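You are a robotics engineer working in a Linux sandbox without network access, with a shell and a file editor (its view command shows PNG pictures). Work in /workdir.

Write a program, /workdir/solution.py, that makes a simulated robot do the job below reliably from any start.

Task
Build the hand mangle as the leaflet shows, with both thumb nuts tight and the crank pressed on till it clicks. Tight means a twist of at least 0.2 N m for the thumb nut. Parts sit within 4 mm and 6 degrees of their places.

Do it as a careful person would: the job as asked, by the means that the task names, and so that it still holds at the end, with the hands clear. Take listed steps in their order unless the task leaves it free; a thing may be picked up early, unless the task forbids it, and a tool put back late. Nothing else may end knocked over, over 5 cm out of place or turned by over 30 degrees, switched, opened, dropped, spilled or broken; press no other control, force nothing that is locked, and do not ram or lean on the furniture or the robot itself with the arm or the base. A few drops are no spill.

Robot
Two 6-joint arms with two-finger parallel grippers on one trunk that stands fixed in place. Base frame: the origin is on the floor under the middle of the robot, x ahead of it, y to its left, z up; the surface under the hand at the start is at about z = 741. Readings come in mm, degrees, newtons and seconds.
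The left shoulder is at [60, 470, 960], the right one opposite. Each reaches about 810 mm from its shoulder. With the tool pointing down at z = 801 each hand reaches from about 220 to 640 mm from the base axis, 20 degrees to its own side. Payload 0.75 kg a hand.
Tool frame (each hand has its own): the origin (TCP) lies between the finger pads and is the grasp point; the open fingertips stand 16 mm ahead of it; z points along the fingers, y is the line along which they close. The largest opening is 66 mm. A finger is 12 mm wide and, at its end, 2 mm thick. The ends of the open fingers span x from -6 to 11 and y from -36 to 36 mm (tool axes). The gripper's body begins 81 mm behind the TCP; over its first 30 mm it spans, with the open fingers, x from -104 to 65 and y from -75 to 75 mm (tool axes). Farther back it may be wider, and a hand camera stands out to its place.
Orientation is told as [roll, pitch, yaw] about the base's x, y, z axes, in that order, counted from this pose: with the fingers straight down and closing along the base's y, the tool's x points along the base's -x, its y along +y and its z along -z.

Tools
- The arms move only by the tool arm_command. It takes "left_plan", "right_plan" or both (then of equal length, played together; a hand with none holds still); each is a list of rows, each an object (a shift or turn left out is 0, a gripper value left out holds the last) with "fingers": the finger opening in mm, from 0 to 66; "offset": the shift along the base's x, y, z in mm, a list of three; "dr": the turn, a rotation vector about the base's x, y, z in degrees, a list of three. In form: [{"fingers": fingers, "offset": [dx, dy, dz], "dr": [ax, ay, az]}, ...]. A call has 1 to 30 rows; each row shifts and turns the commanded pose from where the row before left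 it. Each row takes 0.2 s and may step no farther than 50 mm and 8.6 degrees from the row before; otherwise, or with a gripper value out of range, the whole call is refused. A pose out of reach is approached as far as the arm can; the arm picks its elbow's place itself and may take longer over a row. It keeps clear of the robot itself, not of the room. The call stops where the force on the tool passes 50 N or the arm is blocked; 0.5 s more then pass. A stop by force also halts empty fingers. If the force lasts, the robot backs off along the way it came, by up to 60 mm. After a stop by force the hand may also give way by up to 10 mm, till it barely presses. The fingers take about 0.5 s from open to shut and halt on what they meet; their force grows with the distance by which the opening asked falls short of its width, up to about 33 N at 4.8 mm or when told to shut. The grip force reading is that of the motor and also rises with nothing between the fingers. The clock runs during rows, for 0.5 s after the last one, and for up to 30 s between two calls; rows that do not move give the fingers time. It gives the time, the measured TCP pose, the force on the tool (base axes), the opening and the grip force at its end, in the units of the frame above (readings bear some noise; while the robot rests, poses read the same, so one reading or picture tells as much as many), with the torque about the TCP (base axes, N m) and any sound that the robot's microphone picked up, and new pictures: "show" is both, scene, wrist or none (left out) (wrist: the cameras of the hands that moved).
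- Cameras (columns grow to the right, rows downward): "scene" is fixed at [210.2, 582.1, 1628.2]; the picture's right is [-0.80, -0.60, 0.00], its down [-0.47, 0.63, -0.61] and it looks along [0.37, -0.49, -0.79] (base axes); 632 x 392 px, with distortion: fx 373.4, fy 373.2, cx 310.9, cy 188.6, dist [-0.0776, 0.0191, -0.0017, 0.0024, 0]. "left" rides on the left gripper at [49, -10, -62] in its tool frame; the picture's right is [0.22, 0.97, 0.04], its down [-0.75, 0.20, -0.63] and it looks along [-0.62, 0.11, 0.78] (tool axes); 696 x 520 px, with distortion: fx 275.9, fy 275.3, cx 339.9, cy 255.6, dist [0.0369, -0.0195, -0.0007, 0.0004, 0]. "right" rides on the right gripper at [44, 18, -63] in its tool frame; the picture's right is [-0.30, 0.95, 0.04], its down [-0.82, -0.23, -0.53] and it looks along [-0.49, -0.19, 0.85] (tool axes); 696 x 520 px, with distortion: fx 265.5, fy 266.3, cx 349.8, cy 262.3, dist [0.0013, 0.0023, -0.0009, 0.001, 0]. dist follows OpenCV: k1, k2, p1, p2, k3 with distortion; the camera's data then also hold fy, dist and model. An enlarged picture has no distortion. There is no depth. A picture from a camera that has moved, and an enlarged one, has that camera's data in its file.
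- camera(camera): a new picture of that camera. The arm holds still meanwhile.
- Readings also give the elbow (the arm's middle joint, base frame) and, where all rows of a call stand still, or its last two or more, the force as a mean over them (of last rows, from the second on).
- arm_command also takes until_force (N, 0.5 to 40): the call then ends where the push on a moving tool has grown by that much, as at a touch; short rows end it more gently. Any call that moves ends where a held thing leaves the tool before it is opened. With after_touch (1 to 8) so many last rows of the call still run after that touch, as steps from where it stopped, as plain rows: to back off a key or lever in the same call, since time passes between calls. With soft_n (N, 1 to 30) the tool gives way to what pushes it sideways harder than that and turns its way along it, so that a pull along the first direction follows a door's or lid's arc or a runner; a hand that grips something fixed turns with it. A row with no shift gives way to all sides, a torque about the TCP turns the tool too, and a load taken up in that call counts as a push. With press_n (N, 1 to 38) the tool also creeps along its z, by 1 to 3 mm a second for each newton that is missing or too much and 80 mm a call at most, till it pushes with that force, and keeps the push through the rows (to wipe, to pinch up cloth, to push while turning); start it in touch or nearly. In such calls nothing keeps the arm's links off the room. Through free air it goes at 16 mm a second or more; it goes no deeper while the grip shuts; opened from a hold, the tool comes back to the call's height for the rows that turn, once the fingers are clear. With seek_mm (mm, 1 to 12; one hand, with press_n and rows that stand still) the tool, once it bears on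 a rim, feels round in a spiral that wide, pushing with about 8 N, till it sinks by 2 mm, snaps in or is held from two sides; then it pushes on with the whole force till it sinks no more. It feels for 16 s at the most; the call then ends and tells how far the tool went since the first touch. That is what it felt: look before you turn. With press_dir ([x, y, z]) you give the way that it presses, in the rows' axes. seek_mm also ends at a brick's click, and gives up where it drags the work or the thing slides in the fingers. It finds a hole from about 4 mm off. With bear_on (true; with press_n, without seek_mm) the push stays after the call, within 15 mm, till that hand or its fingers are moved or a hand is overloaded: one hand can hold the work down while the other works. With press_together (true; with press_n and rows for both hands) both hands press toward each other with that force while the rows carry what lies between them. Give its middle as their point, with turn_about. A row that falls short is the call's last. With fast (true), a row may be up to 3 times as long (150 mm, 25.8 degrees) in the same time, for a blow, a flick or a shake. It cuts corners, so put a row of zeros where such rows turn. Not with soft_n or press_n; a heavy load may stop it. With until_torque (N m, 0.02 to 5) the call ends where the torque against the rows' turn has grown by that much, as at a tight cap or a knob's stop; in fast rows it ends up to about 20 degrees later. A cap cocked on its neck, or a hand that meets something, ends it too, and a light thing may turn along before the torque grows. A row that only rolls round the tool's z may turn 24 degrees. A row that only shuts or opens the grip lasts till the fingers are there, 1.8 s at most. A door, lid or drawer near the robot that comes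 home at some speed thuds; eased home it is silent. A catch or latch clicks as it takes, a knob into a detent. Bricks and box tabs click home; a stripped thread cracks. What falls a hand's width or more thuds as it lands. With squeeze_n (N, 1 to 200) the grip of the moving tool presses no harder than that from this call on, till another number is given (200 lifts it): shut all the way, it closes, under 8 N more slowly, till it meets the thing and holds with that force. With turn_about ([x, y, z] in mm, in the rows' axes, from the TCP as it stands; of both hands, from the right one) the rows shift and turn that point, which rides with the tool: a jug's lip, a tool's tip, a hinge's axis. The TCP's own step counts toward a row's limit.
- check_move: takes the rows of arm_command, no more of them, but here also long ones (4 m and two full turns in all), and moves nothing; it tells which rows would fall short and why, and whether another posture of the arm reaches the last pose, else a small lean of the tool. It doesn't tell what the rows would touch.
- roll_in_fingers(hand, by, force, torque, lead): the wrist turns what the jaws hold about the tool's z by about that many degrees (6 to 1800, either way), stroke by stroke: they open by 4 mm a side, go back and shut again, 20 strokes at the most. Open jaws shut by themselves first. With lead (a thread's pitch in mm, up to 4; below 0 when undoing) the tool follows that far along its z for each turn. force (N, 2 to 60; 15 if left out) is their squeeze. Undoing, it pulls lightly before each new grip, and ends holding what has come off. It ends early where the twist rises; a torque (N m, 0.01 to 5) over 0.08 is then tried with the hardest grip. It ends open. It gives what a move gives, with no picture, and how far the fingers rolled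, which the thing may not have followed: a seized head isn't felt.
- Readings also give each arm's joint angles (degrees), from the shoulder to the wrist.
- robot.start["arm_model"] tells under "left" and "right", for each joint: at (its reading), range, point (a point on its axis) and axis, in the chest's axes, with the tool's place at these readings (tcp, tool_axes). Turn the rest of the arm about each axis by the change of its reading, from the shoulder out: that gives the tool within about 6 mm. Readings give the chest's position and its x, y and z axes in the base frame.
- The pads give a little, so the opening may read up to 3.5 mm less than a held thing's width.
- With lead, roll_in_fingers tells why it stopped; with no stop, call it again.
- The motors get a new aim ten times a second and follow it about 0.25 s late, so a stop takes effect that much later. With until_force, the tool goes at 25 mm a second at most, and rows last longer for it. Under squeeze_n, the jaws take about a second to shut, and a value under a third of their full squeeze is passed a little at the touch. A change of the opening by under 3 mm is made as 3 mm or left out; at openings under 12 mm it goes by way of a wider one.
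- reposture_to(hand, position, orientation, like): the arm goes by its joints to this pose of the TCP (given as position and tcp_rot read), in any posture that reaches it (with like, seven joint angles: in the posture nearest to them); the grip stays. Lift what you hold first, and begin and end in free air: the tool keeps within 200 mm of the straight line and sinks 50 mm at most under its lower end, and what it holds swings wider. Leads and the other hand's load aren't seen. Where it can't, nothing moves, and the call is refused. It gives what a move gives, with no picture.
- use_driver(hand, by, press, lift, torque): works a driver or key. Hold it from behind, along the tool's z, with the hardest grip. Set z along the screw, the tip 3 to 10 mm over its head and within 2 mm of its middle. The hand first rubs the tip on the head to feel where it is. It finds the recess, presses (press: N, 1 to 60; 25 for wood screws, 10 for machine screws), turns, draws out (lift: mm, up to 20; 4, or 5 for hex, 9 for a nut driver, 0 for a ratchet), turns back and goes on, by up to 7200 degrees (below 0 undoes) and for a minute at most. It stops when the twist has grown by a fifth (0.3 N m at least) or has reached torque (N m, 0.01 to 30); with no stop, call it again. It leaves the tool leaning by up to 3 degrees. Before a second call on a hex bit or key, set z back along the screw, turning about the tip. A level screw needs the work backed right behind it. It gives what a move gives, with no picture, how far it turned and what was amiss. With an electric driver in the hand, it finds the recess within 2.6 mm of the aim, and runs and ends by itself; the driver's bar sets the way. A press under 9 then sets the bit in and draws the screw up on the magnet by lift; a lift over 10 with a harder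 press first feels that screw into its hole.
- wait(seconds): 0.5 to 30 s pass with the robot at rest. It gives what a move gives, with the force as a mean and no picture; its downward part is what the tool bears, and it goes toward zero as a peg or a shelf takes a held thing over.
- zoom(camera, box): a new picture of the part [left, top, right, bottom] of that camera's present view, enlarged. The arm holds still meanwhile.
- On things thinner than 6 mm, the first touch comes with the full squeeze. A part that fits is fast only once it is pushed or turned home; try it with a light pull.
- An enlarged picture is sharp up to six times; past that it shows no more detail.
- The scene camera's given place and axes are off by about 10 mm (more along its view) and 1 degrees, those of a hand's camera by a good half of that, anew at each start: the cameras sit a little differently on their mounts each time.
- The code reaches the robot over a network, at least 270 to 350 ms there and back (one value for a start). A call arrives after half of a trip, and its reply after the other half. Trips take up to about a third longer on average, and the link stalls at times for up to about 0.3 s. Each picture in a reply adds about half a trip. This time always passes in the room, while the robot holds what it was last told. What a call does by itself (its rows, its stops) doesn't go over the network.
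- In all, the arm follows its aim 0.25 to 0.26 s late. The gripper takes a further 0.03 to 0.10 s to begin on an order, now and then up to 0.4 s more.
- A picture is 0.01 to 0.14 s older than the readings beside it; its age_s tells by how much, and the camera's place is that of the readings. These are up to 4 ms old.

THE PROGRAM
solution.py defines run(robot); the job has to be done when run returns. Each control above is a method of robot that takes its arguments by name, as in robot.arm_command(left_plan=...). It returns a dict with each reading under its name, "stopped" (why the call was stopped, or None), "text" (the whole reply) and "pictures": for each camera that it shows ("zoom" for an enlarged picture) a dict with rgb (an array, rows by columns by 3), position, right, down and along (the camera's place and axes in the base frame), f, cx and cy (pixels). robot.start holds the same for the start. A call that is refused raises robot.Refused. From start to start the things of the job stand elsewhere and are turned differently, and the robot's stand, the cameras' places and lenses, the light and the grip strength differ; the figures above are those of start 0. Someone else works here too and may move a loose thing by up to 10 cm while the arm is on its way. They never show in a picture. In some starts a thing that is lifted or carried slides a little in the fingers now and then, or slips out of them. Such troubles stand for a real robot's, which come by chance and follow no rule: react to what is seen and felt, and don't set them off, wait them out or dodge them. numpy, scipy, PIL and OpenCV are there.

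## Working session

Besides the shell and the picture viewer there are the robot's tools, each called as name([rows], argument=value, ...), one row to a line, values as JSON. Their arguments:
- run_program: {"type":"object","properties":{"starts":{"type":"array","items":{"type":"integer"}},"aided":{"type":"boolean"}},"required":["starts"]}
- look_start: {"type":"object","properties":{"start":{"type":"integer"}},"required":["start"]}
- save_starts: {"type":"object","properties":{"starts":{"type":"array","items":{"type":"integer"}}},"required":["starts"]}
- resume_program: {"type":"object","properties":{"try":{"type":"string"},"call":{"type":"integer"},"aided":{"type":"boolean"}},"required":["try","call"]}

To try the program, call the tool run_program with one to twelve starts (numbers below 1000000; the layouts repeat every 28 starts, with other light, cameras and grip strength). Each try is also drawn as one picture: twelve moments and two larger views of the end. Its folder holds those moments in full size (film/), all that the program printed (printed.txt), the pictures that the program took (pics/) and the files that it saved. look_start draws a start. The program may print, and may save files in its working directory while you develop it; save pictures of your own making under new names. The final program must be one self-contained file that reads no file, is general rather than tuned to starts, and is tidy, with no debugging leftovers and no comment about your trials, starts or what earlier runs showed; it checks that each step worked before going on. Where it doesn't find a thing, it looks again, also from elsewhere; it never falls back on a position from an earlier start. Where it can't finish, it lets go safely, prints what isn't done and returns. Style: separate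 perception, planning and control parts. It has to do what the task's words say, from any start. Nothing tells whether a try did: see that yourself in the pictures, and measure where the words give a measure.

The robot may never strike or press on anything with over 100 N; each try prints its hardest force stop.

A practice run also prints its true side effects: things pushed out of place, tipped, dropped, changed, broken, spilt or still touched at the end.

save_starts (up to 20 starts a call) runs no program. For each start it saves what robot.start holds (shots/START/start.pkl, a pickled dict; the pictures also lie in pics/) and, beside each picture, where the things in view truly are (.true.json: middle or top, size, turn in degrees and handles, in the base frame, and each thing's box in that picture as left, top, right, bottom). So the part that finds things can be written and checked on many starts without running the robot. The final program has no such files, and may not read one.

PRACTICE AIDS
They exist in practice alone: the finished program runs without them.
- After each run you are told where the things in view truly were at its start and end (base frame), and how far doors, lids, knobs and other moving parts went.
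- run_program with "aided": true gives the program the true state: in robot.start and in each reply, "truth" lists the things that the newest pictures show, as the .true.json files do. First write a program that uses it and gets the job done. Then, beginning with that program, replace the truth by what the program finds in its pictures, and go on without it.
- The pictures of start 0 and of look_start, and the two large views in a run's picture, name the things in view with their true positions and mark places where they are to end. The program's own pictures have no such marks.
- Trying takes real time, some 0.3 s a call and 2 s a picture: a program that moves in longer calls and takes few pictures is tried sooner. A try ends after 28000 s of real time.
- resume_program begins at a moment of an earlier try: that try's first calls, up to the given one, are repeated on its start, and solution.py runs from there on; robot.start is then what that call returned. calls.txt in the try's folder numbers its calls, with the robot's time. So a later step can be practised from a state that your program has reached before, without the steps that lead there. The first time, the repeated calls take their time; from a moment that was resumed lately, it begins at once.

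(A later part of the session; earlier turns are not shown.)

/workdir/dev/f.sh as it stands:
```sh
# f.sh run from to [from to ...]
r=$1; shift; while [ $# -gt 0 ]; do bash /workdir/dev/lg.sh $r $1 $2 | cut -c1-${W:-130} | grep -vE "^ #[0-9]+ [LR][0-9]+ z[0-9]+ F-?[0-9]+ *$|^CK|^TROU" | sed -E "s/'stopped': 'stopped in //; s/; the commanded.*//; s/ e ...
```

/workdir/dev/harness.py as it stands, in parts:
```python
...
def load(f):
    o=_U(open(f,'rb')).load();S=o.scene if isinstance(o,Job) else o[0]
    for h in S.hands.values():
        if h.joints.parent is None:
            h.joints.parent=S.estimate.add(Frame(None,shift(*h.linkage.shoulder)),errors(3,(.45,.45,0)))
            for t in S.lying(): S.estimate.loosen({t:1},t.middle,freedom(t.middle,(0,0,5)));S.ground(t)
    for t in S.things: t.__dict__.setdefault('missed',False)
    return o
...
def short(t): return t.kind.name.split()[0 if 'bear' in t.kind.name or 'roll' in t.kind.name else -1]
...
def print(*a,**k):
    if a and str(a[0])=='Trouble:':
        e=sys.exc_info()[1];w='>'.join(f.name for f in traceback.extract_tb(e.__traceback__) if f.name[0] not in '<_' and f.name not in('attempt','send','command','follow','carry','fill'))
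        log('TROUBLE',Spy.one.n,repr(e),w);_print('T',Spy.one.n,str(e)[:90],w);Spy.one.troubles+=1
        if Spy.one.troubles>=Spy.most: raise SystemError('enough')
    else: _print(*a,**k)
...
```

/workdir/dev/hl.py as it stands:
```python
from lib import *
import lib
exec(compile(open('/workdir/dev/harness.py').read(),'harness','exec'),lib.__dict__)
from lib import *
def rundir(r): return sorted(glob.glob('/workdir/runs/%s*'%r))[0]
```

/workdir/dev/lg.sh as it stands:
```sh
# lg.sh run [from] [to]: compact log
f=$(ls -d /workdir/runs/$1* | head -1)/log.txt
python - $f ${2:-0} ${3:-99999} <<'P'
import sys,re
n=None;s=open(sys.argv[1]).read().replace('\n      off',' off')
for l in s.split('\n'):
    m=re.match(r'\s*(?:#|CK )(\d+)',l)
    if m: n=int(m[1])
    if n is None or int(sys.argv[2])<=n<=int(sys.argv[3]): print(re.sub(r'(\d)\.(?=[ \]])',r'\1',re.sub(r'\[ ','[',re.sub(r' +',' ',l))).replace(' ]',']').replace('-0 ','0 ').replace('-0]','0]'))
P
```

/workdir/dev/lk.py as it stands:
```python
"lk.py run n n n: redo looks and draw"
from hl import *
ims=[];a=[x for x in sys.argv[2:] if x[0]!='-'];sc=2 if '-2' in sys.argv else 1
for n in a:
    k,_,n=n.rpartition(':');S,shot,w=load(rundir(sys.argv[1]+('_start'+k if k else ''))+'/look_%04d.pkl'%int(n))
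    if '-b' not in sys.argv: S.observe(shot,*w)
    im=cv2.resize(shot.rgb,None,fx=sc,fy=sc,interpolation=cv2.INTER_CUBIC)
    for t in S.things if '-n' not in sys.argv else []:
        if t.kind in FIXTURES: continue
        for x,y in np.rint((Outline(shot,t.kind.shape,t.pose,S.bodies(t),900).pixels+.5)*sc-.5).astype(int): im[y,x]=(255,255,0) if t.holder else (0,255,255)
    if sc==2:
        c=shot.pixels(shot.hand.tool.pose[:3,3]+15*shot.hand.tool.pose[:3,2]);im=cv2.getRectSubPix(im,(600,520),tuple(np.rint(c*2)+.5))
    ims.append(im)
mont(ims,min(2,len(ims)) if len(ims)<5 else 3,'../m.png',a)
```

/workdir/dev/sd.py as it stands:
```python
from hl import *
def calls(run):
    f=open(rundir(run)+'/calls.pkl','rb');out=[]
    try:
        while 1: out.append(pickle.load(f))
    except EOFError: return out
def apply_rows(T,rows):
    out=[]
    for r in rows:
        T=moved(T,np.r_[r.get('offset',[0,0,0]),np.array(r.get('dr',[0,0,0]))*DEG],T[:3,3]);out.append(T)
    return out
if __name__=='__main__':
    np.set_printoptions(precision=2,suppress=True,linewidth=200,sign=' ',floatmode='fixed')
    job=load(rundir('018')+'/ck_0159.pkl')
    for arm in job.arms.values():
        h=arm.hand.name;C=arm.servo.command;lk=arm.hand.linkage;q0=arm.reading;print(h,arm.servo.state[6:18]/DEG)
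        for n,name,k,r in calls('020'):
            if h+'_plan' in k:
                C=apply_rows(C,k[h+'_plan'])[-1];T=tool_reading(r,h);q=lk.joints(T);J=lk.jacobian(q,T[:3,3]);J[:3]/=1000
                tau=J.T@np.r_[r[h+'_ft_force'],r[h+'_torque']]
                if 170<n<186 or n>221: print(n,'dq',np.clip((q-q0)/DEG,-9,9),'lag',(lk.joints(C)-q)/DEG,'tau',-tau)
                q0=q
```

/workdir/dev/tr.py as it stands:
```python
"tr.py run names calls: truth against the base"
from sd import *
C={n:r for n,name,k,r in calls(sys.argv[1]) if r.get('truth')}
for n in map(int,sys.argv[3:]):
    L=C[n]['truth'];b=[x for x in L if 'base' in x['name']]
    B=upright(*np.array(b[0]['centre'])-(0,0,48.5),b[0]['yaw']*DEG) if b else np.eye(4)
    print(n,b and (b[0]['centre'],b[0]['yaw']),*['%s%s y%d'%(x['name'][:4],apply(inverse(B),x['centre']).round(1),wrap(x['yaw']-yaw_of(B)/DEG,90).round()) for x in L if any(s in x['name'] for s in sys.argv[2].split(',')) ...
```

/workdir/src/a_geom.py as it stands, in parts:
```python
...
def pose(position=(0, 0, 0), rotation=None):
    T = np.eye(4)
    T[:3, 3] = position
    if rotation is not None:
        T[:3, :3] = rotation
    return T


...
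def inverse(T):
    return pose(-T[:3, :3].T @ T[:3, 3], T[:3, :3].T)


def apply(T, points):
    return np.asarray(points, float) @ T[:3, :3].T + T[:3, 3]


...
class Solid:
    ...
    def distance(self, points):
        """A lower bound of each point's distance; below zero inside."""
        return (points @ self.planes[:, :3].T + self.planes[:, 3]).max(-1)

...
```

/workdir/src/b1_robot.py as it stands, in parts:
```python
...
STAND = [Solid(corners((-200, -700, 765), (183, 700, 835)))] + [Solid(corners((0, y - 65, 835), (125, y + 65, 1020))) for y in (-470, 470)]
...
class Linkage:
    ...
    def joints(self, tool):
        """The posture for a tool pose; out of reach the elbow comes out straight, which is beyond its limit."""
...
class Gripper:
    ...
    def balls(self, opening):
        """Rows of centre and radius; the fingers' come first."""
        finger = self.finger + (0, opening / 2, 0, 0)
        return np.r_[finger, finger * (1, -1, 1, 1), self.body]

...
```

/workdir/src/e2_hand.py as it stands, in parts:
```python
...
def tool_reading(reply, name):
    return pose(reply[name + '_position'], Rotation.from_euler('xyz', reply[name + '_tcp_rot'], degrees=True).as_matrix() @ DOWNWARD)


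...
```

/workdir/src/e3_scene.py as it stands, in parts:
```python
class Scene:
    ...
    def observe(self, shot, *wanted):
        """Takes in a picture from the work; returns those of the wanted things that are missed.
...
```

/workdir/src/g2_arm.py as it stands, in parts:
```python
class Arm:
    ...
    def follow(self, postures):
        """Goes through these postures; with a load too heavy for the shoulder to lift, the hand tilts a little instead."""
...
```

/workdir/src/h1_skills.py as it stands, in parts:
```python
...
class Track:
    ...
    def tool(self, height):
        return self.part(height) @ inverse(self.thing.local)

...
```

run_program(starts=[9,10,11,12], aided=true)

```text
start 9: the program ran to its end; ended at 2162 s after 1078 calls; force stops 0; side effects: none; picture: runs/051_start9/film.png
truly, at the start (base frame, mm): mangle base middle [511.0, -66.0, 792.0], turned -94.0 degrees; drip pan middle [612.0, 182.0, 760.0], turned -175.0 degrees; feed shelf middle [368.0, 79.0, 751.0], turned -179.0 degrees; top bar middle [531.0, 244.0, 757.0], turned -174.0 degrees; long axle roller middle [507.0, 388.0, 772.0], turned 95.0 degrees; short axle roller middle [512.0, 313.0, 772.0], turned 95.0 degrees; square post middle [539.0, -281.0, 847.0], turned 171.0 degrees; beech bearing middle [403.0, -571.0, 760.0], turned 114.0 degrees; red bearing middle [456.0, -369.0, 772.0], turned 88.0 degrees; black bearing middle [542.0, -510.0, 761.0], turned 61.0 degrees; pressure spring middle [377.0, -418.0, 764.0], turned 20.0 degrees; thick washer middle [332.0, -408.0, 760.0], turned 62.0 degrees; square post middle [538.0, -346.0, 847.0], turned 89.0 degrees; beech bearing middle [531.0, -406.0, 766.0], turned -155.0 degrees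; red bearing middle [366.0, -345.0, 772.0], turned -34.0 degrees; black bearing middle [286.0, -258.0, 761.0], turned 47.0 degrees
truly, at the end (base frame, mm): mangle base middle [392.0, -35.0, 792.0], turned -91.0 degrees; drip pan middle [399.0, -36.0, 766.0], turned 89.0 degrees; feed shelf middle [499.0, 476.0, 751.0], turned 0.0 degrees; top bar middle [426.0, -35.0, 924.0], turned 89.0 degrees; long axle roller middle [398.0, -48.0, 821.0], turned 180.0 degrees; short axle roller middle [398.0, -34.0, 866.0], turned 0.0 degrees; square post middle [427.0, 83.0, 854.0], turned -91.0 degrees; beech bearing middle [412.0, 82.0, 805.0], turned -90.0 degrees; red bearing middle [411.0, -151.0, 844.0], turned -91.0 degrees; black bearing middle [411.0, -151.0, 878.0], turned -91.0 degrees; pressure spring middle [427.0, 84.0, 903.0], turned -36.0 degrees; thick washer middle [427.0, 84.0, 933.0], turned -105.0 degrees; red bearing middle [413.0, 83.0, 844.0], turned -91.0 degrees; black bearing middle [413.0, 83.0, 878.0], turned -91.0 degrees; thumb nut middle [427.0, 83.0, 944.0], turned 156.0 degrees; thumb nut middle [425.0, -152.0, 944.0], turned -150.0 degrees
T 202 stopped in row 5 (left hand): the held thing left the tool; the commanded pose is now the  put>bring_over>travel
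T 373 the beech bearing doesn't go into its place put
T 409 the beech bearing doesn't go into its place put
T 634 the fingers are held up on their way round the black bearing pick>reach_for>close_in
T 640 the fingers are held up on their way round the black bearing pick>reach_for>close_in
T 646 the fingers are held up on their way round the black bearing pick>reach_for>close_in
T 652 the fingers are held up on their way round the black bearing pick>reach_for>close_in
T 1078 the fingers are held up on their way round the crank pick>reach_for>close_in
SystemError('enough') [('harness', 3258), ('script', 3268), ('build', 3092), ('attempt', 3083), ('print', 3232)] if Spy.one.troubles>=Spy.most: raise SystemError('enough')
["a crank isn't in its place", "a feed shelf isn't in its place"]
calls 1078 time 2162.2 cpu 320 MB 435

start 10: the program ran to its end; ended at 2084 s after 1111 calls; force stops 0; side effects: none; picture: runs/051_start10/film.png
truly, at the start (base frame, mm): mangle base middle [487.0, -2.0, 790.0], turned -90.0 degrees; drip pan middle [532.0, 215.0, 758.0], turned -169.0 degrees; feed shelf middle [353.0, 151.0, 754.0], turned 92.0 degrees; top bar middle [443.0, 284.0, 755.0], turned 10.0 degrees; long axle roller middle [431.0, 423.0, 770.0], turned 94.0 degrees; short axle roller middle [435.0, 348.0, 770.0], turned 94.0 degrees; square post middle [614.0, -211.0, 845.0], turned -91.0 degrees; beech bearing middle [522.0, -262.0, 764.0], turned 180.0 degrees; red bearing middle [429.0, -268.0, 770.0], turned 87.0 degrees; black bearing middle [512.0, -519.0, 753.0], turned -106.0 degrees; pressure spring middle [469.0, -328.0, 762.0], turned 63.0 degrees; thick washer middle [420.0, -357.0, 758.0], turned -82.0 degrees; square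 post middle [619.0, -276.0, 845.0], turned 97.0 degrees; beech bearing middle [390.0, -520.0, 758.0], turned 129.0 degrees; red bearing middle [612.0, -132.0, 764.0], turned -169.0 degrees; black bearing middle [362.0, -133.0, 753.0], turned -139.0 degrees
truly, at the end (base frame, mm): mangle base middle [420.0, 6.0, 790.0], turned -90.0 degrees; drip pan middle [426.0, 5.0, 764.0], turned -90.0 degrees; feed shelf middle [370.0, 6.0, 833.0], turned 90.0 degrees; top bar middle [452.0, 7.0, 922.0], turned -90.0 degrees; long axle roller middle [424.0, -7.0, 819.0], turned 179.0 degrees; short axle roller middle [426.0, 6.0, 864.0], turned 0.0 degrees; beech bearing middle [440.0, 124.0, 803.0], turned -92.0 degrees; red bearing middle [438.0, -110.0, 842.0], turned -90.0 degrees; black bearing middle [437.0, -110.0, 876.0], turned -90.0 degrees; square post middle [452.0, -110.0, 852.0], turned 90.0 degrees; beech bearing middle [438.0, -110.0, 803.0], turned -91.0 degrees; red bearing middle [440.0, 124.0, 842.0], turned -91.0 degrees; black bearing middle [439.0, 124.0, 876.0], turned -91.0 degrees; pressure spring middle [451.0, -110.0, 901.0], turned -140.0 degrees; thumb nut middle [454.0, 124.0, 942.0], turned -44.0 degrees; mangle crank middle [423.0, -174.0, 793.0], turned -1.0 degrees
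T 235 the right camera doesn't show the beech bearing in its place pick>reach_for>close_in>look
T 526 the fingers are held up on their way round the pressure spring pick>reach_for>close_in
T 532 the fingers are held up on their way round the pressure spring pick>reach_for>close_in
T 538 the fingers are held up on their way round the pressure spring pick>reach_for>close_in
T 544 the fingers are held up on their way round the pressure spring pick>reach_for>close_in
T 891 stopped in row 1 (right hand): the held thing left the tool; the commanded pose is now the tighten>screw_down>turn_once>fingers
T 1062 the crank doesn't hang down hang
[]
calls 1111 time 2083.7 cpu 239 MB 393

start 11: the program ran to its end; ended at 1004 s after 501 calls; force stops 0; side effects: none; picture: runs/051_start11/film.png
truly, at the start (base frame, mm): mangle base middle [584.0, -58.0, 789.0], turned -107.0 degrees; drip pan middle [630.0, 167.0, 756.0], turned 176.0 degrees; feed shelf middle [385.0, 25.0, 748.0], turned 59.0 degrees; top bar middle [542.0, 234.0, 753.0], turned 180.0 degrees; long axle roller middle [560.0, 388.0, 768.0], turned 86.0 degrees; short axle roller middle [553.0, 313.0, 768.0], turned 86.0 degrees; square post middle [614.0, -265.0, 844.0], turned 5.0 degrees; beech bearing middle [521.0, -276.0, 763.0], turned 94.0 degrees; red bearing middle [349.0, -387.0, 769.0], turned -172.0 degrees; black bearing middle [528.0, -602.0, 752.0], turned -75.0 degrees; pressure spring middle [485.0, -379.0, 760.0], turned -63.0 degrees; thick washer middle [417.0, -406.0, 756.0], turned -77.0 degrees; square post middle [591.0, -333.0, 844.0], turned -87.0 degrees; beech bearing middle [527.0, -333.0, 763.0], turned -91.0 degrees; red bearing middle [460.0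, -237.0, 768.0], turned -174.0 degrees; black bearing middle [754.0, -448.0, 752.0], turned -119.0 degrees
truly, at the end (base frame, mm): mangle base middle [435.0, -21.0, 789.0], turned -90.0 degrees; drip pan middle [670.0, 482.0, 750.0], turned -179.0 degrees; feed shelf middle [488.0, 495.0, 748.0], turned -178.0 degrees; top bar middle [542.0, 234.0, 753.0], turned 180.0 degrees; long axle roller middle [560.0, 388.0, 768.0], turned 86.0 degrees; short axle roller middle [553.0, 313.0, 768.0], turned 86.0 degrees; square post middle [614.0, -265.0, 844.0], turned 5.0 degrees; beech bearing middle [521.0, -276.0, 763.0], turned 94.0 degrees; red bearing middle [349.0, -387.0, 769.0], turned -172.0 degrees; black bearing middle [528.0, -602.0, 752.0], turned -75.0 degrees; pressure spring middle [485.0, -379.0, 760.0], turned -63.0 degrees; thick washer middle [417.0, -406.0, 756.0], turned -77.0 degrees; square post middle [591.0, -333.0, 844.0], turned -87.0 degrees; beech bearing middle [527.0, -333.0, 763.0], turned -91.0 degrees; red bearing middle [460.0, -237.0, 768.0], turned -174.0 degrees; black bearing middle [754.0, -448.0, 752.0], turned -119.0 degrees
T 108 the fingers are held up on their way round the drip pan pick>reach_for>close_in
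T 150 the drip pan doesn't go into its place put
T 254 the drip pan doesn't go into its place put
T 291 the drip pan doesn't go into its place put
T 379 the drip pan doesn't go into its place put
T 410 the drip pan doesn't go into its place put
T 495 the drip pan doesn't go into its place put
["a drip pan isn't in its place", "a square post isn't in its place", "a square post isn't in its place"]
calls 501 time 1003.7 cpu 159 MB 345

start 12: the program ran to its end; ended at 2064 s after 1084 calls; force stops 0; side effects: none; picture: runs/051_start12/film.png
truly, at the start (base frame, mm): mangle base middle [553.0, -11.0, 792.0], turned -82.0 degrees; drip pan middle [582.0, 216.0, 760.0], turned -177.0 degrees; feed shelf middle [355.0, 161.0, 757.0], turned 88.0 degrees; top bar middle [505.0, 267.0, 757.0], turned -173.0 degrees; long axle roller middle [487.0, 427.0, 772.0], turned 93.0 degrees; short axle roller middle [488.0, 352.0, 772.0], turned 93.0 degrees; square post middle [621.0, -215.0, 847.0], turned -167.0 degrees; beech bearing middle [379.0, -454.0, 766.0], turned 161.0 degrees; red bearing middle [570.0, -288.0, 772.0], turned 104.0 degrees; black bearing middle [556.0, -225.0, 761.0], turned 72.0 degrees; pressure spring middle [519.0, -363.0, 764.0], turned 103.0 degrees; thick washer middle [445.0, -381.0, 760.0], turned 102.0 degrees; square post middle [633.0, -279.0, 847.0], turned -88.0 degrees; beech bearing middle [388.0, -249.0, 766.0], turned 24.0 degrees; red bearing middle [426.0, 6.0, 766.0], turned 179.0 degrees; black bearing middle [355.0, -12.0, 755.0], turned 132.0 degrees
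truly, at the end (base frame, mm): mangle base middle [430.0, 12.0, 792.0], turned -80.0 degrees; drip pan middle [433.0, 14.0, 766.0], turned 100.0 degrees; feed shelf middle [381.0, 3.0, 835.0], turned 100.0 degrees; top bar middle [463.0, 19.0, 924.0], turned 100.0 degrees; long axle roller middle [437.0, 0.0, 822.0], turned 10.0 degrees; short axle roller middle [436.0, 12.0, 866.0], turned 10.0 degrees; beech bearing middle [469.0, -100.0, 805.0], turned -80.0 degrees; red bearing middle [469.0, -100.0, 844.0], turned -80.0 degrees; black bearing middle [469.0, -99.0, 878.0], turned -81.0 degrees; pressure spring middle [483.0, -98.0, 903.0], turned -110.0 degrees; square post middle [483.0, -98.0, 854.0], turned 10.0 degrees; black bearing middle [429.0, 131.0, 878.0], turned -83.0 degrees; pressure spring middle [443.0, 132.0, 903.0], turned 101.0 degrees; thick washer middle [482.0, -98.0, 933.0], turned 161.0 degrees; thumb nut middle [483.0, -97.0, 944.0], turned 13.0 degrees; thumb nut middle [443.0, 133.0, 944.0], turned -161.0 degrees
T 169 the square post sticks pick
T 946 a thumb nut doesn't get tight tighten>screw_down
[]
calls 1084 time 2063.8 cpu 239 MB 392
```

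```bash
cd /workdir/dev; W=150 bash f.sh 051_start9 627 641 652 662 1068 1078; W=150 bash f.sh 051_start10 519 533 544 553; W=150 bash f.sh 051_start11 100 150
```

```text
PICK black right pinch (0, -38, 16) skew [0 0] lean 52/52 from [277.7 -249.3 748] to [427.3 82 864.2] seat t1262
 #628 R1 z1102 F-2 w44.3 
 #630 base 58/209 d1.9,0.1 | black 89/232 d1.7,0.1
 #631 R4 z789 F2 off 0.3,-0.0,-1.4
 #632 base 95/96 | black 91/313
 #633 R5 z773 F16 off 6.6,-2.3,2.8 r1.6
 #634 R6 z818 F-5 off -0.1,0.8,0.7
PICK black right pinch (0, -38, 16) skew [0 0] lean 52/52 from [277.8 -247.8 748.3] to [427.2 81.5 864.1] seat t1274
 #636 base 56/209 | black 90/266 d0.8,0.2
 #637 R4 z790 F1 off -0.9,0.2,-0.1
 #638 base 95/98 d0.8,0.0 | black 93/296
 #639 R5 z773 F15 off 5.9,-1.6,2.5 r0.8
 #640 R6 z818 F-5 off 0.7,-0.0,-0.5
PICK black right pinch (0, -38, 16) skew [0 0] lean 52/52 from [277.8 -248.2 748.3] to [427.2 81.4 864.1] seat t1283

 #652 R6 z817 F-4 off 0.1,-0.2,-1.1
PICK black right pinch (0, -38, 16) skew [0 0] lean 52/52 from [278 -247.7 748.4] to [427.2 81.2 864.1] seat t1302
 #654 base 57/210 | black 89/245
 #655 R3 z790 F2 off 2.0,0.7,-0.8
 #656 base 92/98 | black 93/354
 #657 R5 z773 F14 off 3.8,-1.8,2.7 r0.7
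 #658 R1 z773 F13 w29.0 
 #659 R5 z805 F-6 off -0.8,0.9,-0.7
 #660 base 94/127 d3.5,0.2 | black* 92/302 d2.5,3.5
PUT black right pinch (0, -38, 16) skew [0 0] lean 51/52 from [276.9 -249.2 778.8] to [440 -434 748.9] table t1311
 #662 black* 92/302 | spring 65/180 d1.4,0.3

 #1068 R1 z948 F-3 {'until_torque': 0.6} 
 #1069 R1 z948 F-2 {'until_torque': 0.6} 
 #1070 R1 z948 F2 w45.1 
PICK crank right pinch (6, 0, 0) skew [20 0] lean 48/46 from [689.6 -376.8 752.8] to [466 -627.9 754.8] table t2147
 #1072 R1 z1092 F-2 w50.1 
 #1074 crank 79/253 d1.4,0.9 
 #1075 R4 z781 F3 off 1.0,-0.3,-4.0 r3.7
 #1076 crank 77>78/249 
 #1077 R5 z764 F6 off -0.3,4.4,-0.4 r1.8
 #1078 R6 z812 F-5 off 1.5,0.6,-3.3 r2.1


 #519 base 78/270 | black 77>78/252 d0.6,0.6 | post 72/192 | short 69/332 | red 79/125
 seated [0.5 0.6 0 0.6 0.1 -0.1]
PICK spring right pinch (0, 0, 14) skew [0 0] lean 50/52 from [473.1 -324.2 746.3] to [454.6 127.7 887.2] seat t936
 #520 R1 z949 F-3 w42.2 
 #522 spring 77>78/174 d1.0,0.8 | washer 75/120 d0.7,0.5
 #523 R3 z787 F2 off -1.7,-0.8,-1.9
 #524 spring 78>80/232 d0.7,0.9 | washer 78/121
 #525 R5 z775 F18 off -2.2,12.8,6.8 r2.8
 #526 R6 z818 F-5 off -0.3,0.6,0.5
PICK spring right pinch (0, 0, 14) skew [0 0] lean 52/52 from [473.5 -324.2 746.5] to [454.6 127.7 887.2] seat t953
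 #528 spring 67>69/174 d1.8,0.3 | washer 71/102 d0.6,0.5
 #529 R4 z783 F2 off -0.8,1.3,-0.9
 #530 spring 66>70/236 d1.6,0.2 | washer 87/48
 #531 R5 z768 F12 off 2.8,-4.4,3.4 r1.1
 #532 R6 z812 F-5 off 0.2,0.6,0.2
PICK spring right pinch (0, 0, 14) skew [0 0] lean 52/52 from [473.6 -323.8 746.6] to [454.6 127.7 887.2] seat t967

 #544 R6 z812 F-5 off 0.9,0.3,-0.2
PICK spring right pinch (0, 0, 14) skew [0 0] lean 52/52 from [473.6 -324 746.6] to [454.6 127.7 887.2] seat t983
 #546 spring 66>71/173 d1.4,0.3 | washer 69/103
 #547 R4 z784 F2 off -0.7,0.1,0.1
 #548 spring 70>71/234 d1.2,0.5 | washer 87/52
 #549 R5 z768 F10 off 3.0,-3.4,3.3 r0.9
 #550 R1 z768 F10 w26.5 
 #551 R5 z801 F-6 off -0.6,0.1,0.2
 #552 spring* 70/229 d1.6,1.0
PUT spring right pinch (0, 0, 14) skew [0 0] lean 52/51 from [474.8 -323.7 780.9] to [454.6 127.7 887.2] seat t992

 #100 base 80/609 d1.3,0.2 | red 90/161
SLID [440.7 -25.9 -91.1]
PICK pan left pinch (74.3, 0, 15) skew [0 0] lean 0/0 from [638.5 159.7 744.6] to [446.2 -26 752.6] seat t268
 #102 L1 z830 F-5 w15.9 
 #104 base 65/214 d1.2,0.2 | pan 70>71/617 d3.3,0.5 | bar 78/455 d2.5,0.5
 #105 L4 z800 F2 off -0.7,0.1,-1.1
 #106 pan 72/615 d1.7,0.3 | bar 82/403
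 #107 L5 z776 F4 off 3.8,-1.0,4.0
 #108 L6 z847 F-4 off 0.2,-0.9,-0.3
PICK pan left pinch (74.3, 0, 15) skew [0 -12] lean 7/7 from [639.8 158.7 744.3] to [445.4 -27 752.4] seat t281
 #109 L1 z847 F-4 w20.0 
 #111 base 61/89 | pan 75/567 d1.8,0.4 | bar 94/425 d0.9,0.2
 #112 L4 z801 F2 off -0.4,-1.2,0.0
 #113 pan 69>70/620 | bar 94/455
 #114 L5 z772 F2 off 0.2,-0.5,0.0
 #115 L1 z772 F3 w2.2 
 #116 L4 z806 F-4 off 0.8,-0.7,0.3
 #117 pan* 81/389 d4.0,4.7 | bar 91/469
PUT pan left pinch (74.3, 0, 15) skew [0 0] lean 15/2 from [641.8 159.2 798.4] to [445.4 -27 752.4] seat t293
 #119 base 73/443 d0.9,0.3 | pan* 90/387 d0.8,0.7
 #121 base 80/399 | pan* 88/391
 #123 base 74/453 d0.9,0.1 | pan* 89/392
 #124 L6 z784 F2 offR 1.5,0.9,-1.1
 #125 base 75/478 | pan* 91/393
 miss 2.2 h 3.0 1.8,0.9,0.0
 #126 L5 z785 F2 offR 0.8,1.0,-0.4
 #127 base 76/491 | pan* 92/392
 miss 1.4 h 3.2 0.6,1.3,0.0
 #128 L2 z779 F8 off 1.5,-1.7,5.8 r0.7
 #129 base 78/476 | pan* 90/390
 arrived False h 3.8 [1.8 1.8 3.8 0.3 -0.5 0.1]
 #130 L14 z778 F-2 off 1.2,-1.3,3.0
 #131 base 77/478 | pan* 91/390
 arrived False h 3.1 [1.3 0.9 3.1 0.4 -0.3 -0.2]
 #132 L14 z779 F-2 off 1.8,-1.2,3.2
 #133 base 75/476 | pan* 90/393
 arrived False h 3.3 [1.4 1.3 3.3 0 -0.3 -0.4]
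 #134 L6 z784 F3 offR 0.4,-0.2,-0.5
 #135 base 76/486 | pan* 91/393
 miss 0.4 h 3.2 0.1,-0.2,-0.0
 #136 L2 z779 F8 off 0.5,-1.7,6.0
 #137 base 77/476 | pan* 91/389
 arrived False h 3.5 [1.9 0.7 3.5 0.4 -0.3 0.2]
 #138 L14 z779 F-2 off 1.8,-1.4,3.7
 #139 base 76/464 | pan* 91/390
 arrived False h 3.6 [1.3 1.7 3.7 0.4 -0.4 -0.1]
 #140 L14 z779 F-3 off 1.3,-0.7,4.0
 #141 base 77/464 | pan* 91/389
 arrived False h 3.9 [0.7 1.2 3.9 0.3 -0.5 0]
 #142 L6 z785 F2 offR -0.8,-0.2,0.4
 #143 base 76/476 | pan* 90/393
 miss 1.0 h 3.5 -0.7,0.1,0.0
 #144 L2 z779 F7 off 1.2,-1.5,5.8
 #145 base 77/475 | pan* 91/390
 arrived False h 3.5 [1.8 1.1 3.5 0.2 -0.2 -0.1]
 #146 L14 z778 F-3 off 1.8,-1.1,3.5
 #147 base 76/462 | pan* 90/390
 arrived False h 3.2 [1.3 1.6 3.3 0.5 0 -0.1]
 #148 L14 z778 F-3 off 1.8,-0.7,3.7
 #149 base 75/460 | pan* 90/390
 arrived False h 3.9 [0.8 1.3 4 0.3 -0.5 -0.2]
 arrived False h 3.9 [0.8 1.3 4 0.3 -0.5 -0.2]
 #150 L3 z797 F-5 off -0.2,0.3,-0.9
```

```bash
cd /workdir/dev; cat > gap.py <<'EOF'
"gap.py run look:call ... : model clearance of the hand at the pose after a call, with the scene of a look"
from hl import *
import sys
def calls(r):
    f=open('/workdir/runs/%s/calls.pkl'%r,'rb')
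    try:
        while 1: yield pickle.load(f)
    except EOFError: pass
run=sys.argv[1];R={n:r for n,name,k,r in calls(run) if name=='arm_command'}
for a in sys.argv[2:]:
    l,c=map(int,a.split(':'))
    S,shot,w=load('/workdir/runs/%s/look_%04d.pkl'%(run,l));h=shot.hand
    import io,contextlib
    with contextlib.redirect_stdout(io.StringIO()): S.observe(shot,*w)
    h.follow(h.linkage.joints(tool_reading(R[c],h.name)));h.opening=R[c][h.name+'_gripper_width']
    B=h.gripper.balls(h.opening);C=apply(h.tool.pose,B[:,:3]);out=[]
    d=C[:,2]-B[:,3]-S.level;out.append((d.min(),'table',B[d.argmin()]))
    for t in S.things:
        for i,s in enumerate(t.solids):
            d=s.distance(C)-B[:,3];out.append((d.min(),short(t)+str(i),B[d.argmin()]))
    for s in STAND:
        d=s.distance(C)-B[:,3];out.append((d.min(),'stand',B[d.argmin()]))
    F,M=np.array(R[c][h.name+'_ft_force']),np.array(R[c][h.name+'_torque']);Rm=h.tool.pose[:3,:3]
    print(a,'F',F,'Ftool',F@Rm,'nearest point of force line',np.cross(F,M)*1000/(F@F)@Rm,'up',Rm[2].round(2).tolist())
    print('  ',[('%.1f'%d,n,b.round().tolist()) for d,n,b in sorted(out,key=lambda o:o[0])[:4]])
    if w: print('   tips in part',apply(inverse(w[0].pose)@h.tool.pose,np.array([[-2.5,0,16],[9,0,16]])).round(1).tolist(), 'z',(inverse(w[0].pose)@h.tool.pose)[:3,2].round(2).tolist())
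EOF
python gap.py 051_start9 632:633 638:639 1076:1077; python gap.py 051_start10 524:525 530:531 548:549; python gap.py 051_start11 106:107 113:114 117:116 129:128 137:136;  python tr.py 051_start11 pan 128 136 144
```

```text
632:633 F [ 4.7 -1.8 15.6] Ftool [  9.4   2.  -13.2] nearest point of force line [-114.5  -15.3  -84. ] up [0.79, 0.0, -0.62]
   [('2.3', 'board0', [-90.0, -8.0, -118.0, 22.0]), ('3.9', 'black0', [8.0, -23.0, 15.0, 1.0]), ('3.9', 'black2', [8.0, -23.0, 15.0, 1.0]), ('8.4', 'table0', [-90.0, -8.0, -118.0, 22.0])]
   tips in part [[3.1, -46.2, 11.1], [3.3, -39.1, 20.2]] z [0.02, 0.79, -0.61]
638:639 F [ 4.2 -2.1 15. ] Ftool [  9.    1.5 -12.8] nearest point of force line [-119.   -16.8  -86.1] up [0.79, 0.01, -0.62]
   [('2.3', 'board0', [-90.0, -8.0, -118.0, 22.0]), ('4.1', 'black0', [8.0, -23.0, 15.0, 1.0]), ('4.1', 'black2', [8.0, -23.0, 15.0, 1.0]), ('8.4', 'table0', [-90.0, -8.0, -118.0, 22.0])]
   tips in part [[3.1, -45.2, 10.8], [3.1, -38.1, 19.9]] z [0.01, 0.79, -0.62]
1076:1077 F [-10.6  -1.6   6.3] Ftool [  1.8  -5.2 -11.1] nearest point of force line [ 3.3 -1.6  1.3] up [-0.75, -0.07, -0.66]
   [('-1.0', 'table0', [8.0, 26.0, 15.0, 1.0]), ('-0.9', 'table', [8.0, 26.0, 15.0, 1.0]), ('6.3', 'crank0', [-2.0, -26.0, 15.0, 1.0]), ('13.8', 'crank1', [-2.0, 26.0, 15.0, 1.0])]
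   tips in part [[9.3, -0.6, -5.7], [1.7, -9.0, -3.6]] z [0.69, -0.68, -0.26]
524:525 F [-8.5 -2.  17.9] Ftool [ 11.8   8.2 -13.8] nearest point of force line [-90.7   7.3 -72.7] up [0.79, 0.02, -0.61]
   [('1.0', 'board0', [-90.0, -8.0, -118.0, 22.0]), ('1.4', 'spring0', [8.0, 22.0, 15.0, 1.0]), ('7.1', 'table0', [-90.0, -8.0, -118.0, 22.0]), ('7.1', 'table', [-90.0, -8.0, -118.0, 22.0])]
   tips in part [[0.4, 11.3, 10.1], [4.3, 5.4, 19.2]] z [0.42, -0.67, -0.61]
530:531 F [ 0.8 -1.4 11.7] Ftool [ 8.3  0.3 -8.4] nearest point of force line [-94.  -16.2 -93.7] up [0.79, -0.0, -0.61]
   [('2.8', 'table0', [-90.0, 8.0, -118.0, 22.0]), ('2.9', 'table', [-90.0, 8.0, -118.0, 22.0]), ('6.3', 'spring0', [8.0, -22.0, 15.0, 1.0]), ('6.4', 'board0', [-2.0, 22.0, 15.0, 1.0])]
   tips in part [[1.9, -2.5, 6.8], [0.2, 4.3, 15.8]] z [-0.19, 0.77, -0.61]
548:549 F [ 1.7 -2.2 10.3] Ftool [ 6.6  0.9 -8.4] nearest point of force line [-114.8  -18.6  -91.8] up [0.79, 0.0, -0.61]
   [('2.8', 'table0', [-90.0, -8.0, -118.0, 22.0]), ('2.8', 'table', [-90.0, -8.0, -118.0, 22.0]), ('5.8', 'spring0', [8.0, -22.0, 15.0, 1.0]), ('6.3', 'board0', [-90.0, 8.0, -118.0, 22.0])]
   tips in part [[2.3, -1.6, 6.6], [0.5, 5.2, 15.7]] z [-0.19, 0.76, -0.62]
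106:107 F [1.  0.9 3.5] Ftool [ 1.   1.  -3.5] nearest point of force line [ 10.7 -53.1 -12.2] up [0.0, 0.02, -1.0]
   [('3.4', 'pan4', [8.0, -9.0, 15.0, 1.0]), ('11.7', 'board0', [-2.0, -9.0, 15.0, 1.0]), ('13.3', 'pan0', [8.0, -9.0, 15.0, 1.0]), ('13.3', 'pan3', [-5.0, 13.0, -3.0, 4.0])]
   tips in part [[70.2, 6.2, 15.0], [70.1, -5.3, 15.0]] z [-0.01, 0.0, -1.0]
113:114 F [-8.7  7.3  2.2] Ftool [ 7.1 -8.5 -3.3] nearest point of force line [ 4.5 -1.2 13. ] up [0.14, 0.23, -0.96]
   [('4.8', 'board0', [-2.0, -11.0, 15.0, 1.0]), ('7.4', 'pan4', [11.0, 14.0, 3.0, 3.0]), ('10.1', 'pan0', [-2.0, -11.0, 15.0, 1.0]), ('10.8', 'table', [-2.0, -11.0, 15.0, 1.0])]
   tips in part [[73.0, 5.4, 10.5], [73.3, -6.0, 12.0]] z [-0.21, -0.13, -0.97]
117:116 F [ 6.8 -4.  -4.1] Ftool [-4.2  6.   5.1] nearest point of force line [ -8.    6.7 -14.4] up [0.14, 0.23, -0.96]
   [('-0.1', 'pan4', [-2.0, 2.0, 15.0, 1.0]), ('6.3', 'pan0', [-2.0, 2.0, 15.0, 1.0]), ('9.5', 'pan3', [-6.0, 8.0, -10.0, 5.0]), ('13.3', 'pan1', [13.0, -8.0, -10.0, 5.0])]
   tips in part [[74.5, 7.0, 7.9], [74.4, -4.5, 8.5]] z [0.01, -0.05, -1.0]
129:128 F [-2.   3.4  7.6] Ftool [-1.5 -3.3 -7.8] nearest point of force line [  3.1 -23.5   9.3] up [0.07, 0.01, -1.0]
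   [('0.3', 'pan4', [8.0, -2.0, 15.0, 1.0]), ('3.7', 'base4', [-2.0, -2.0, 15.0, 1.0]), ('4.0', 'pan0', [-2.0, -2.0, 15.0, 1.0]), ('8.1', 'pan3', [-6.0, 8.0, -10.0, 5.0])]
   tips in part [[74.0, 7.2, 5.5], [73.9, -4.2, 6.3]] z [-0.01, -0.07, -1.0]
137:136 F [-1.8  1.9  7.5] Ftool [-1.3 -1.8 -7.6] nearest point of force line [ 10.8 -33.5   6. ] up [0.07, 0.01, -1.0]
   [('0.2', 'pan4', [8.0, -2.0, 15.0, 1.0]), ('3.6', 'base4', [-2.0, -2.0, 15.0, 1.0]), ('3.9', 'pan0', [-2.0, -2.0, 15.0, 1.0]), ('8.2', 'pan3', [-6.0, 8.0, -10.0, 5.0])]
   tips in part [[73.9, 7.3, 5.4], [73.9, -4.2, 6.2]] z [-0.01, -0.06, -1.0]
128 ([435.0, -21.0, 789.0], -90.0) drip[ 1.   6.  24.5] y0
136 ([435.0, -21.0, 789.0], -90.0) drip[ 1.   5.  24.5] y0
144 ([435.0, -21.0, 789.0], -90.0) drip[ 1.   6.  24.5] y-1
```

```bash
cd /workdir/dev; grep -E "^(PICK|PUT) pan" ../runs/051_start11/log.txt | cut -c1-130 | tail -12; grep -B1 -E "arrived False" ../runs/051_start11/log.txt | grep -v "^--" | paste - - | awk '{print $1, $(NF-7),$(NF-6),$(NF-5),$(NF-4),$(NF-3),$(NF-2),$(NF-1),$NF}' | sed -n '11,70p' | awk 'NR%3==0'; python lk.py 051 -2 11:129 11:137 11:253 >/dev/null
```

```text
PICK pan left pinch (74.3, 0, 15) skew [0. 0.] lean 0/0 from [638.5 159.7 744.6] to [446.2 -26.  752.6] seat t268
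PICK pan left pinch (74.3, 0, 15) skew [  0. -12.] lean 7/7 from [639.8 158.7 744.3] to [445.4 -27.  752.4] seat t281
PUT pan left pinch (74.3, 0, 15) skew [0. 0.] lean 15/2 from [641.8 159.2 798.4] to [445.4 -27.  752.4] seat t293
PICK pan left pinch (74.3, 0, 15) skew [0. 0.] lean 7/7 from [682.5 474.7 738.1] to [446.  -26.5 752.2] seat t485
PUT pan left pinch (74.3, 0, 15) skew [0. 0.] lean 7/9 from [684.8 474.9 771.2] to [446.  -26.5 752.2] seat t498
PUT pan left pinch (74.3, 0, 15) skew [0. 0.] lean 1/1 from [445.5 -26.  774.8] to [445.9 -26.7 752.2] seat t569
PICK pan left pinch (74.3, 0, 15) skew [0. 0.] lean 7/7 from [684.5 473.5 738.5] to [446.1 -26.5 752.3] seat t708
PUT pan left pinch (74.3, 0, 15) skew [0. 0.] lean 8/11 from [686.6 472.2 771.8] to [446.1 -26.5 752.3] seat t724
PUT pan left pinch (74.3, 0, 15) skew [0. 0.] lean 2/2 from [447.6 -28.3 777.5] to [446.  -26.6 752.2] seat t785
PICK pan left pinch (74.3, 0, 15) skew [0. 0.] lean 7/7 from [682.3 475.4 738.6] to [445.9 -26.4 752.2] seat t915
PUT pan left pinch (74.3, 0, 15) skew [0. 0.] lean 8/9 from [686.1 475.2 772.7] to [445.9 -26.4 752.2] seat t931
arrived -0.1] #231 base 76/471 | pan* 92/356 e(7,-6,1)
arrived #241 base 78/455 | pan* 81/481 d1.0,1.4 e(7,-6,2)
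arrived -0.1] #251 base 80/455 | pan* 82/483 e(7,-6,1)
#266 3.6 [ 1.6 2.1 3.6 1. -0.2 -0.1]
#274 4.0 [ 1.6 0.6 4. -0.1 -0.6 -0.1]
#286 4.4 [ 1.7 2.4 4.3 -0.4 -0.5 0.1]
arrived ] #356 base 76/472 | pan* 92/388 e(6,-6,1)
arrived -0.3] #366 base 74/428 | pan* 91/383 e(7,-6,1)
arrived -0.5] #374 base 75/462 | pan* 91/384 e(7,-6,2)
arrived 3.8 [ 0.9 1.7 3.8 0.3 -0.5 -0.2]
#393 3.0 [ 0.5 1.1 3. 0.7 -0.2 -0.4]
#401 3.3 [ 0.9 1.3 3.3 0.4 -0.1 -0.4]
#409 3.3 [ 1.2 1.9 3.3 0.5 -0.3 -0.4]
arrived -0.4] #478 base 75/466 | pan* 90/387 e(7,-6,0)
arrived 0.1] #486 base 76/463 | pan* 91/388 e(6,-6,1)
arrived 0.1] #494 base 74/461 | pan* 90/387 e(7,-6,1)
```

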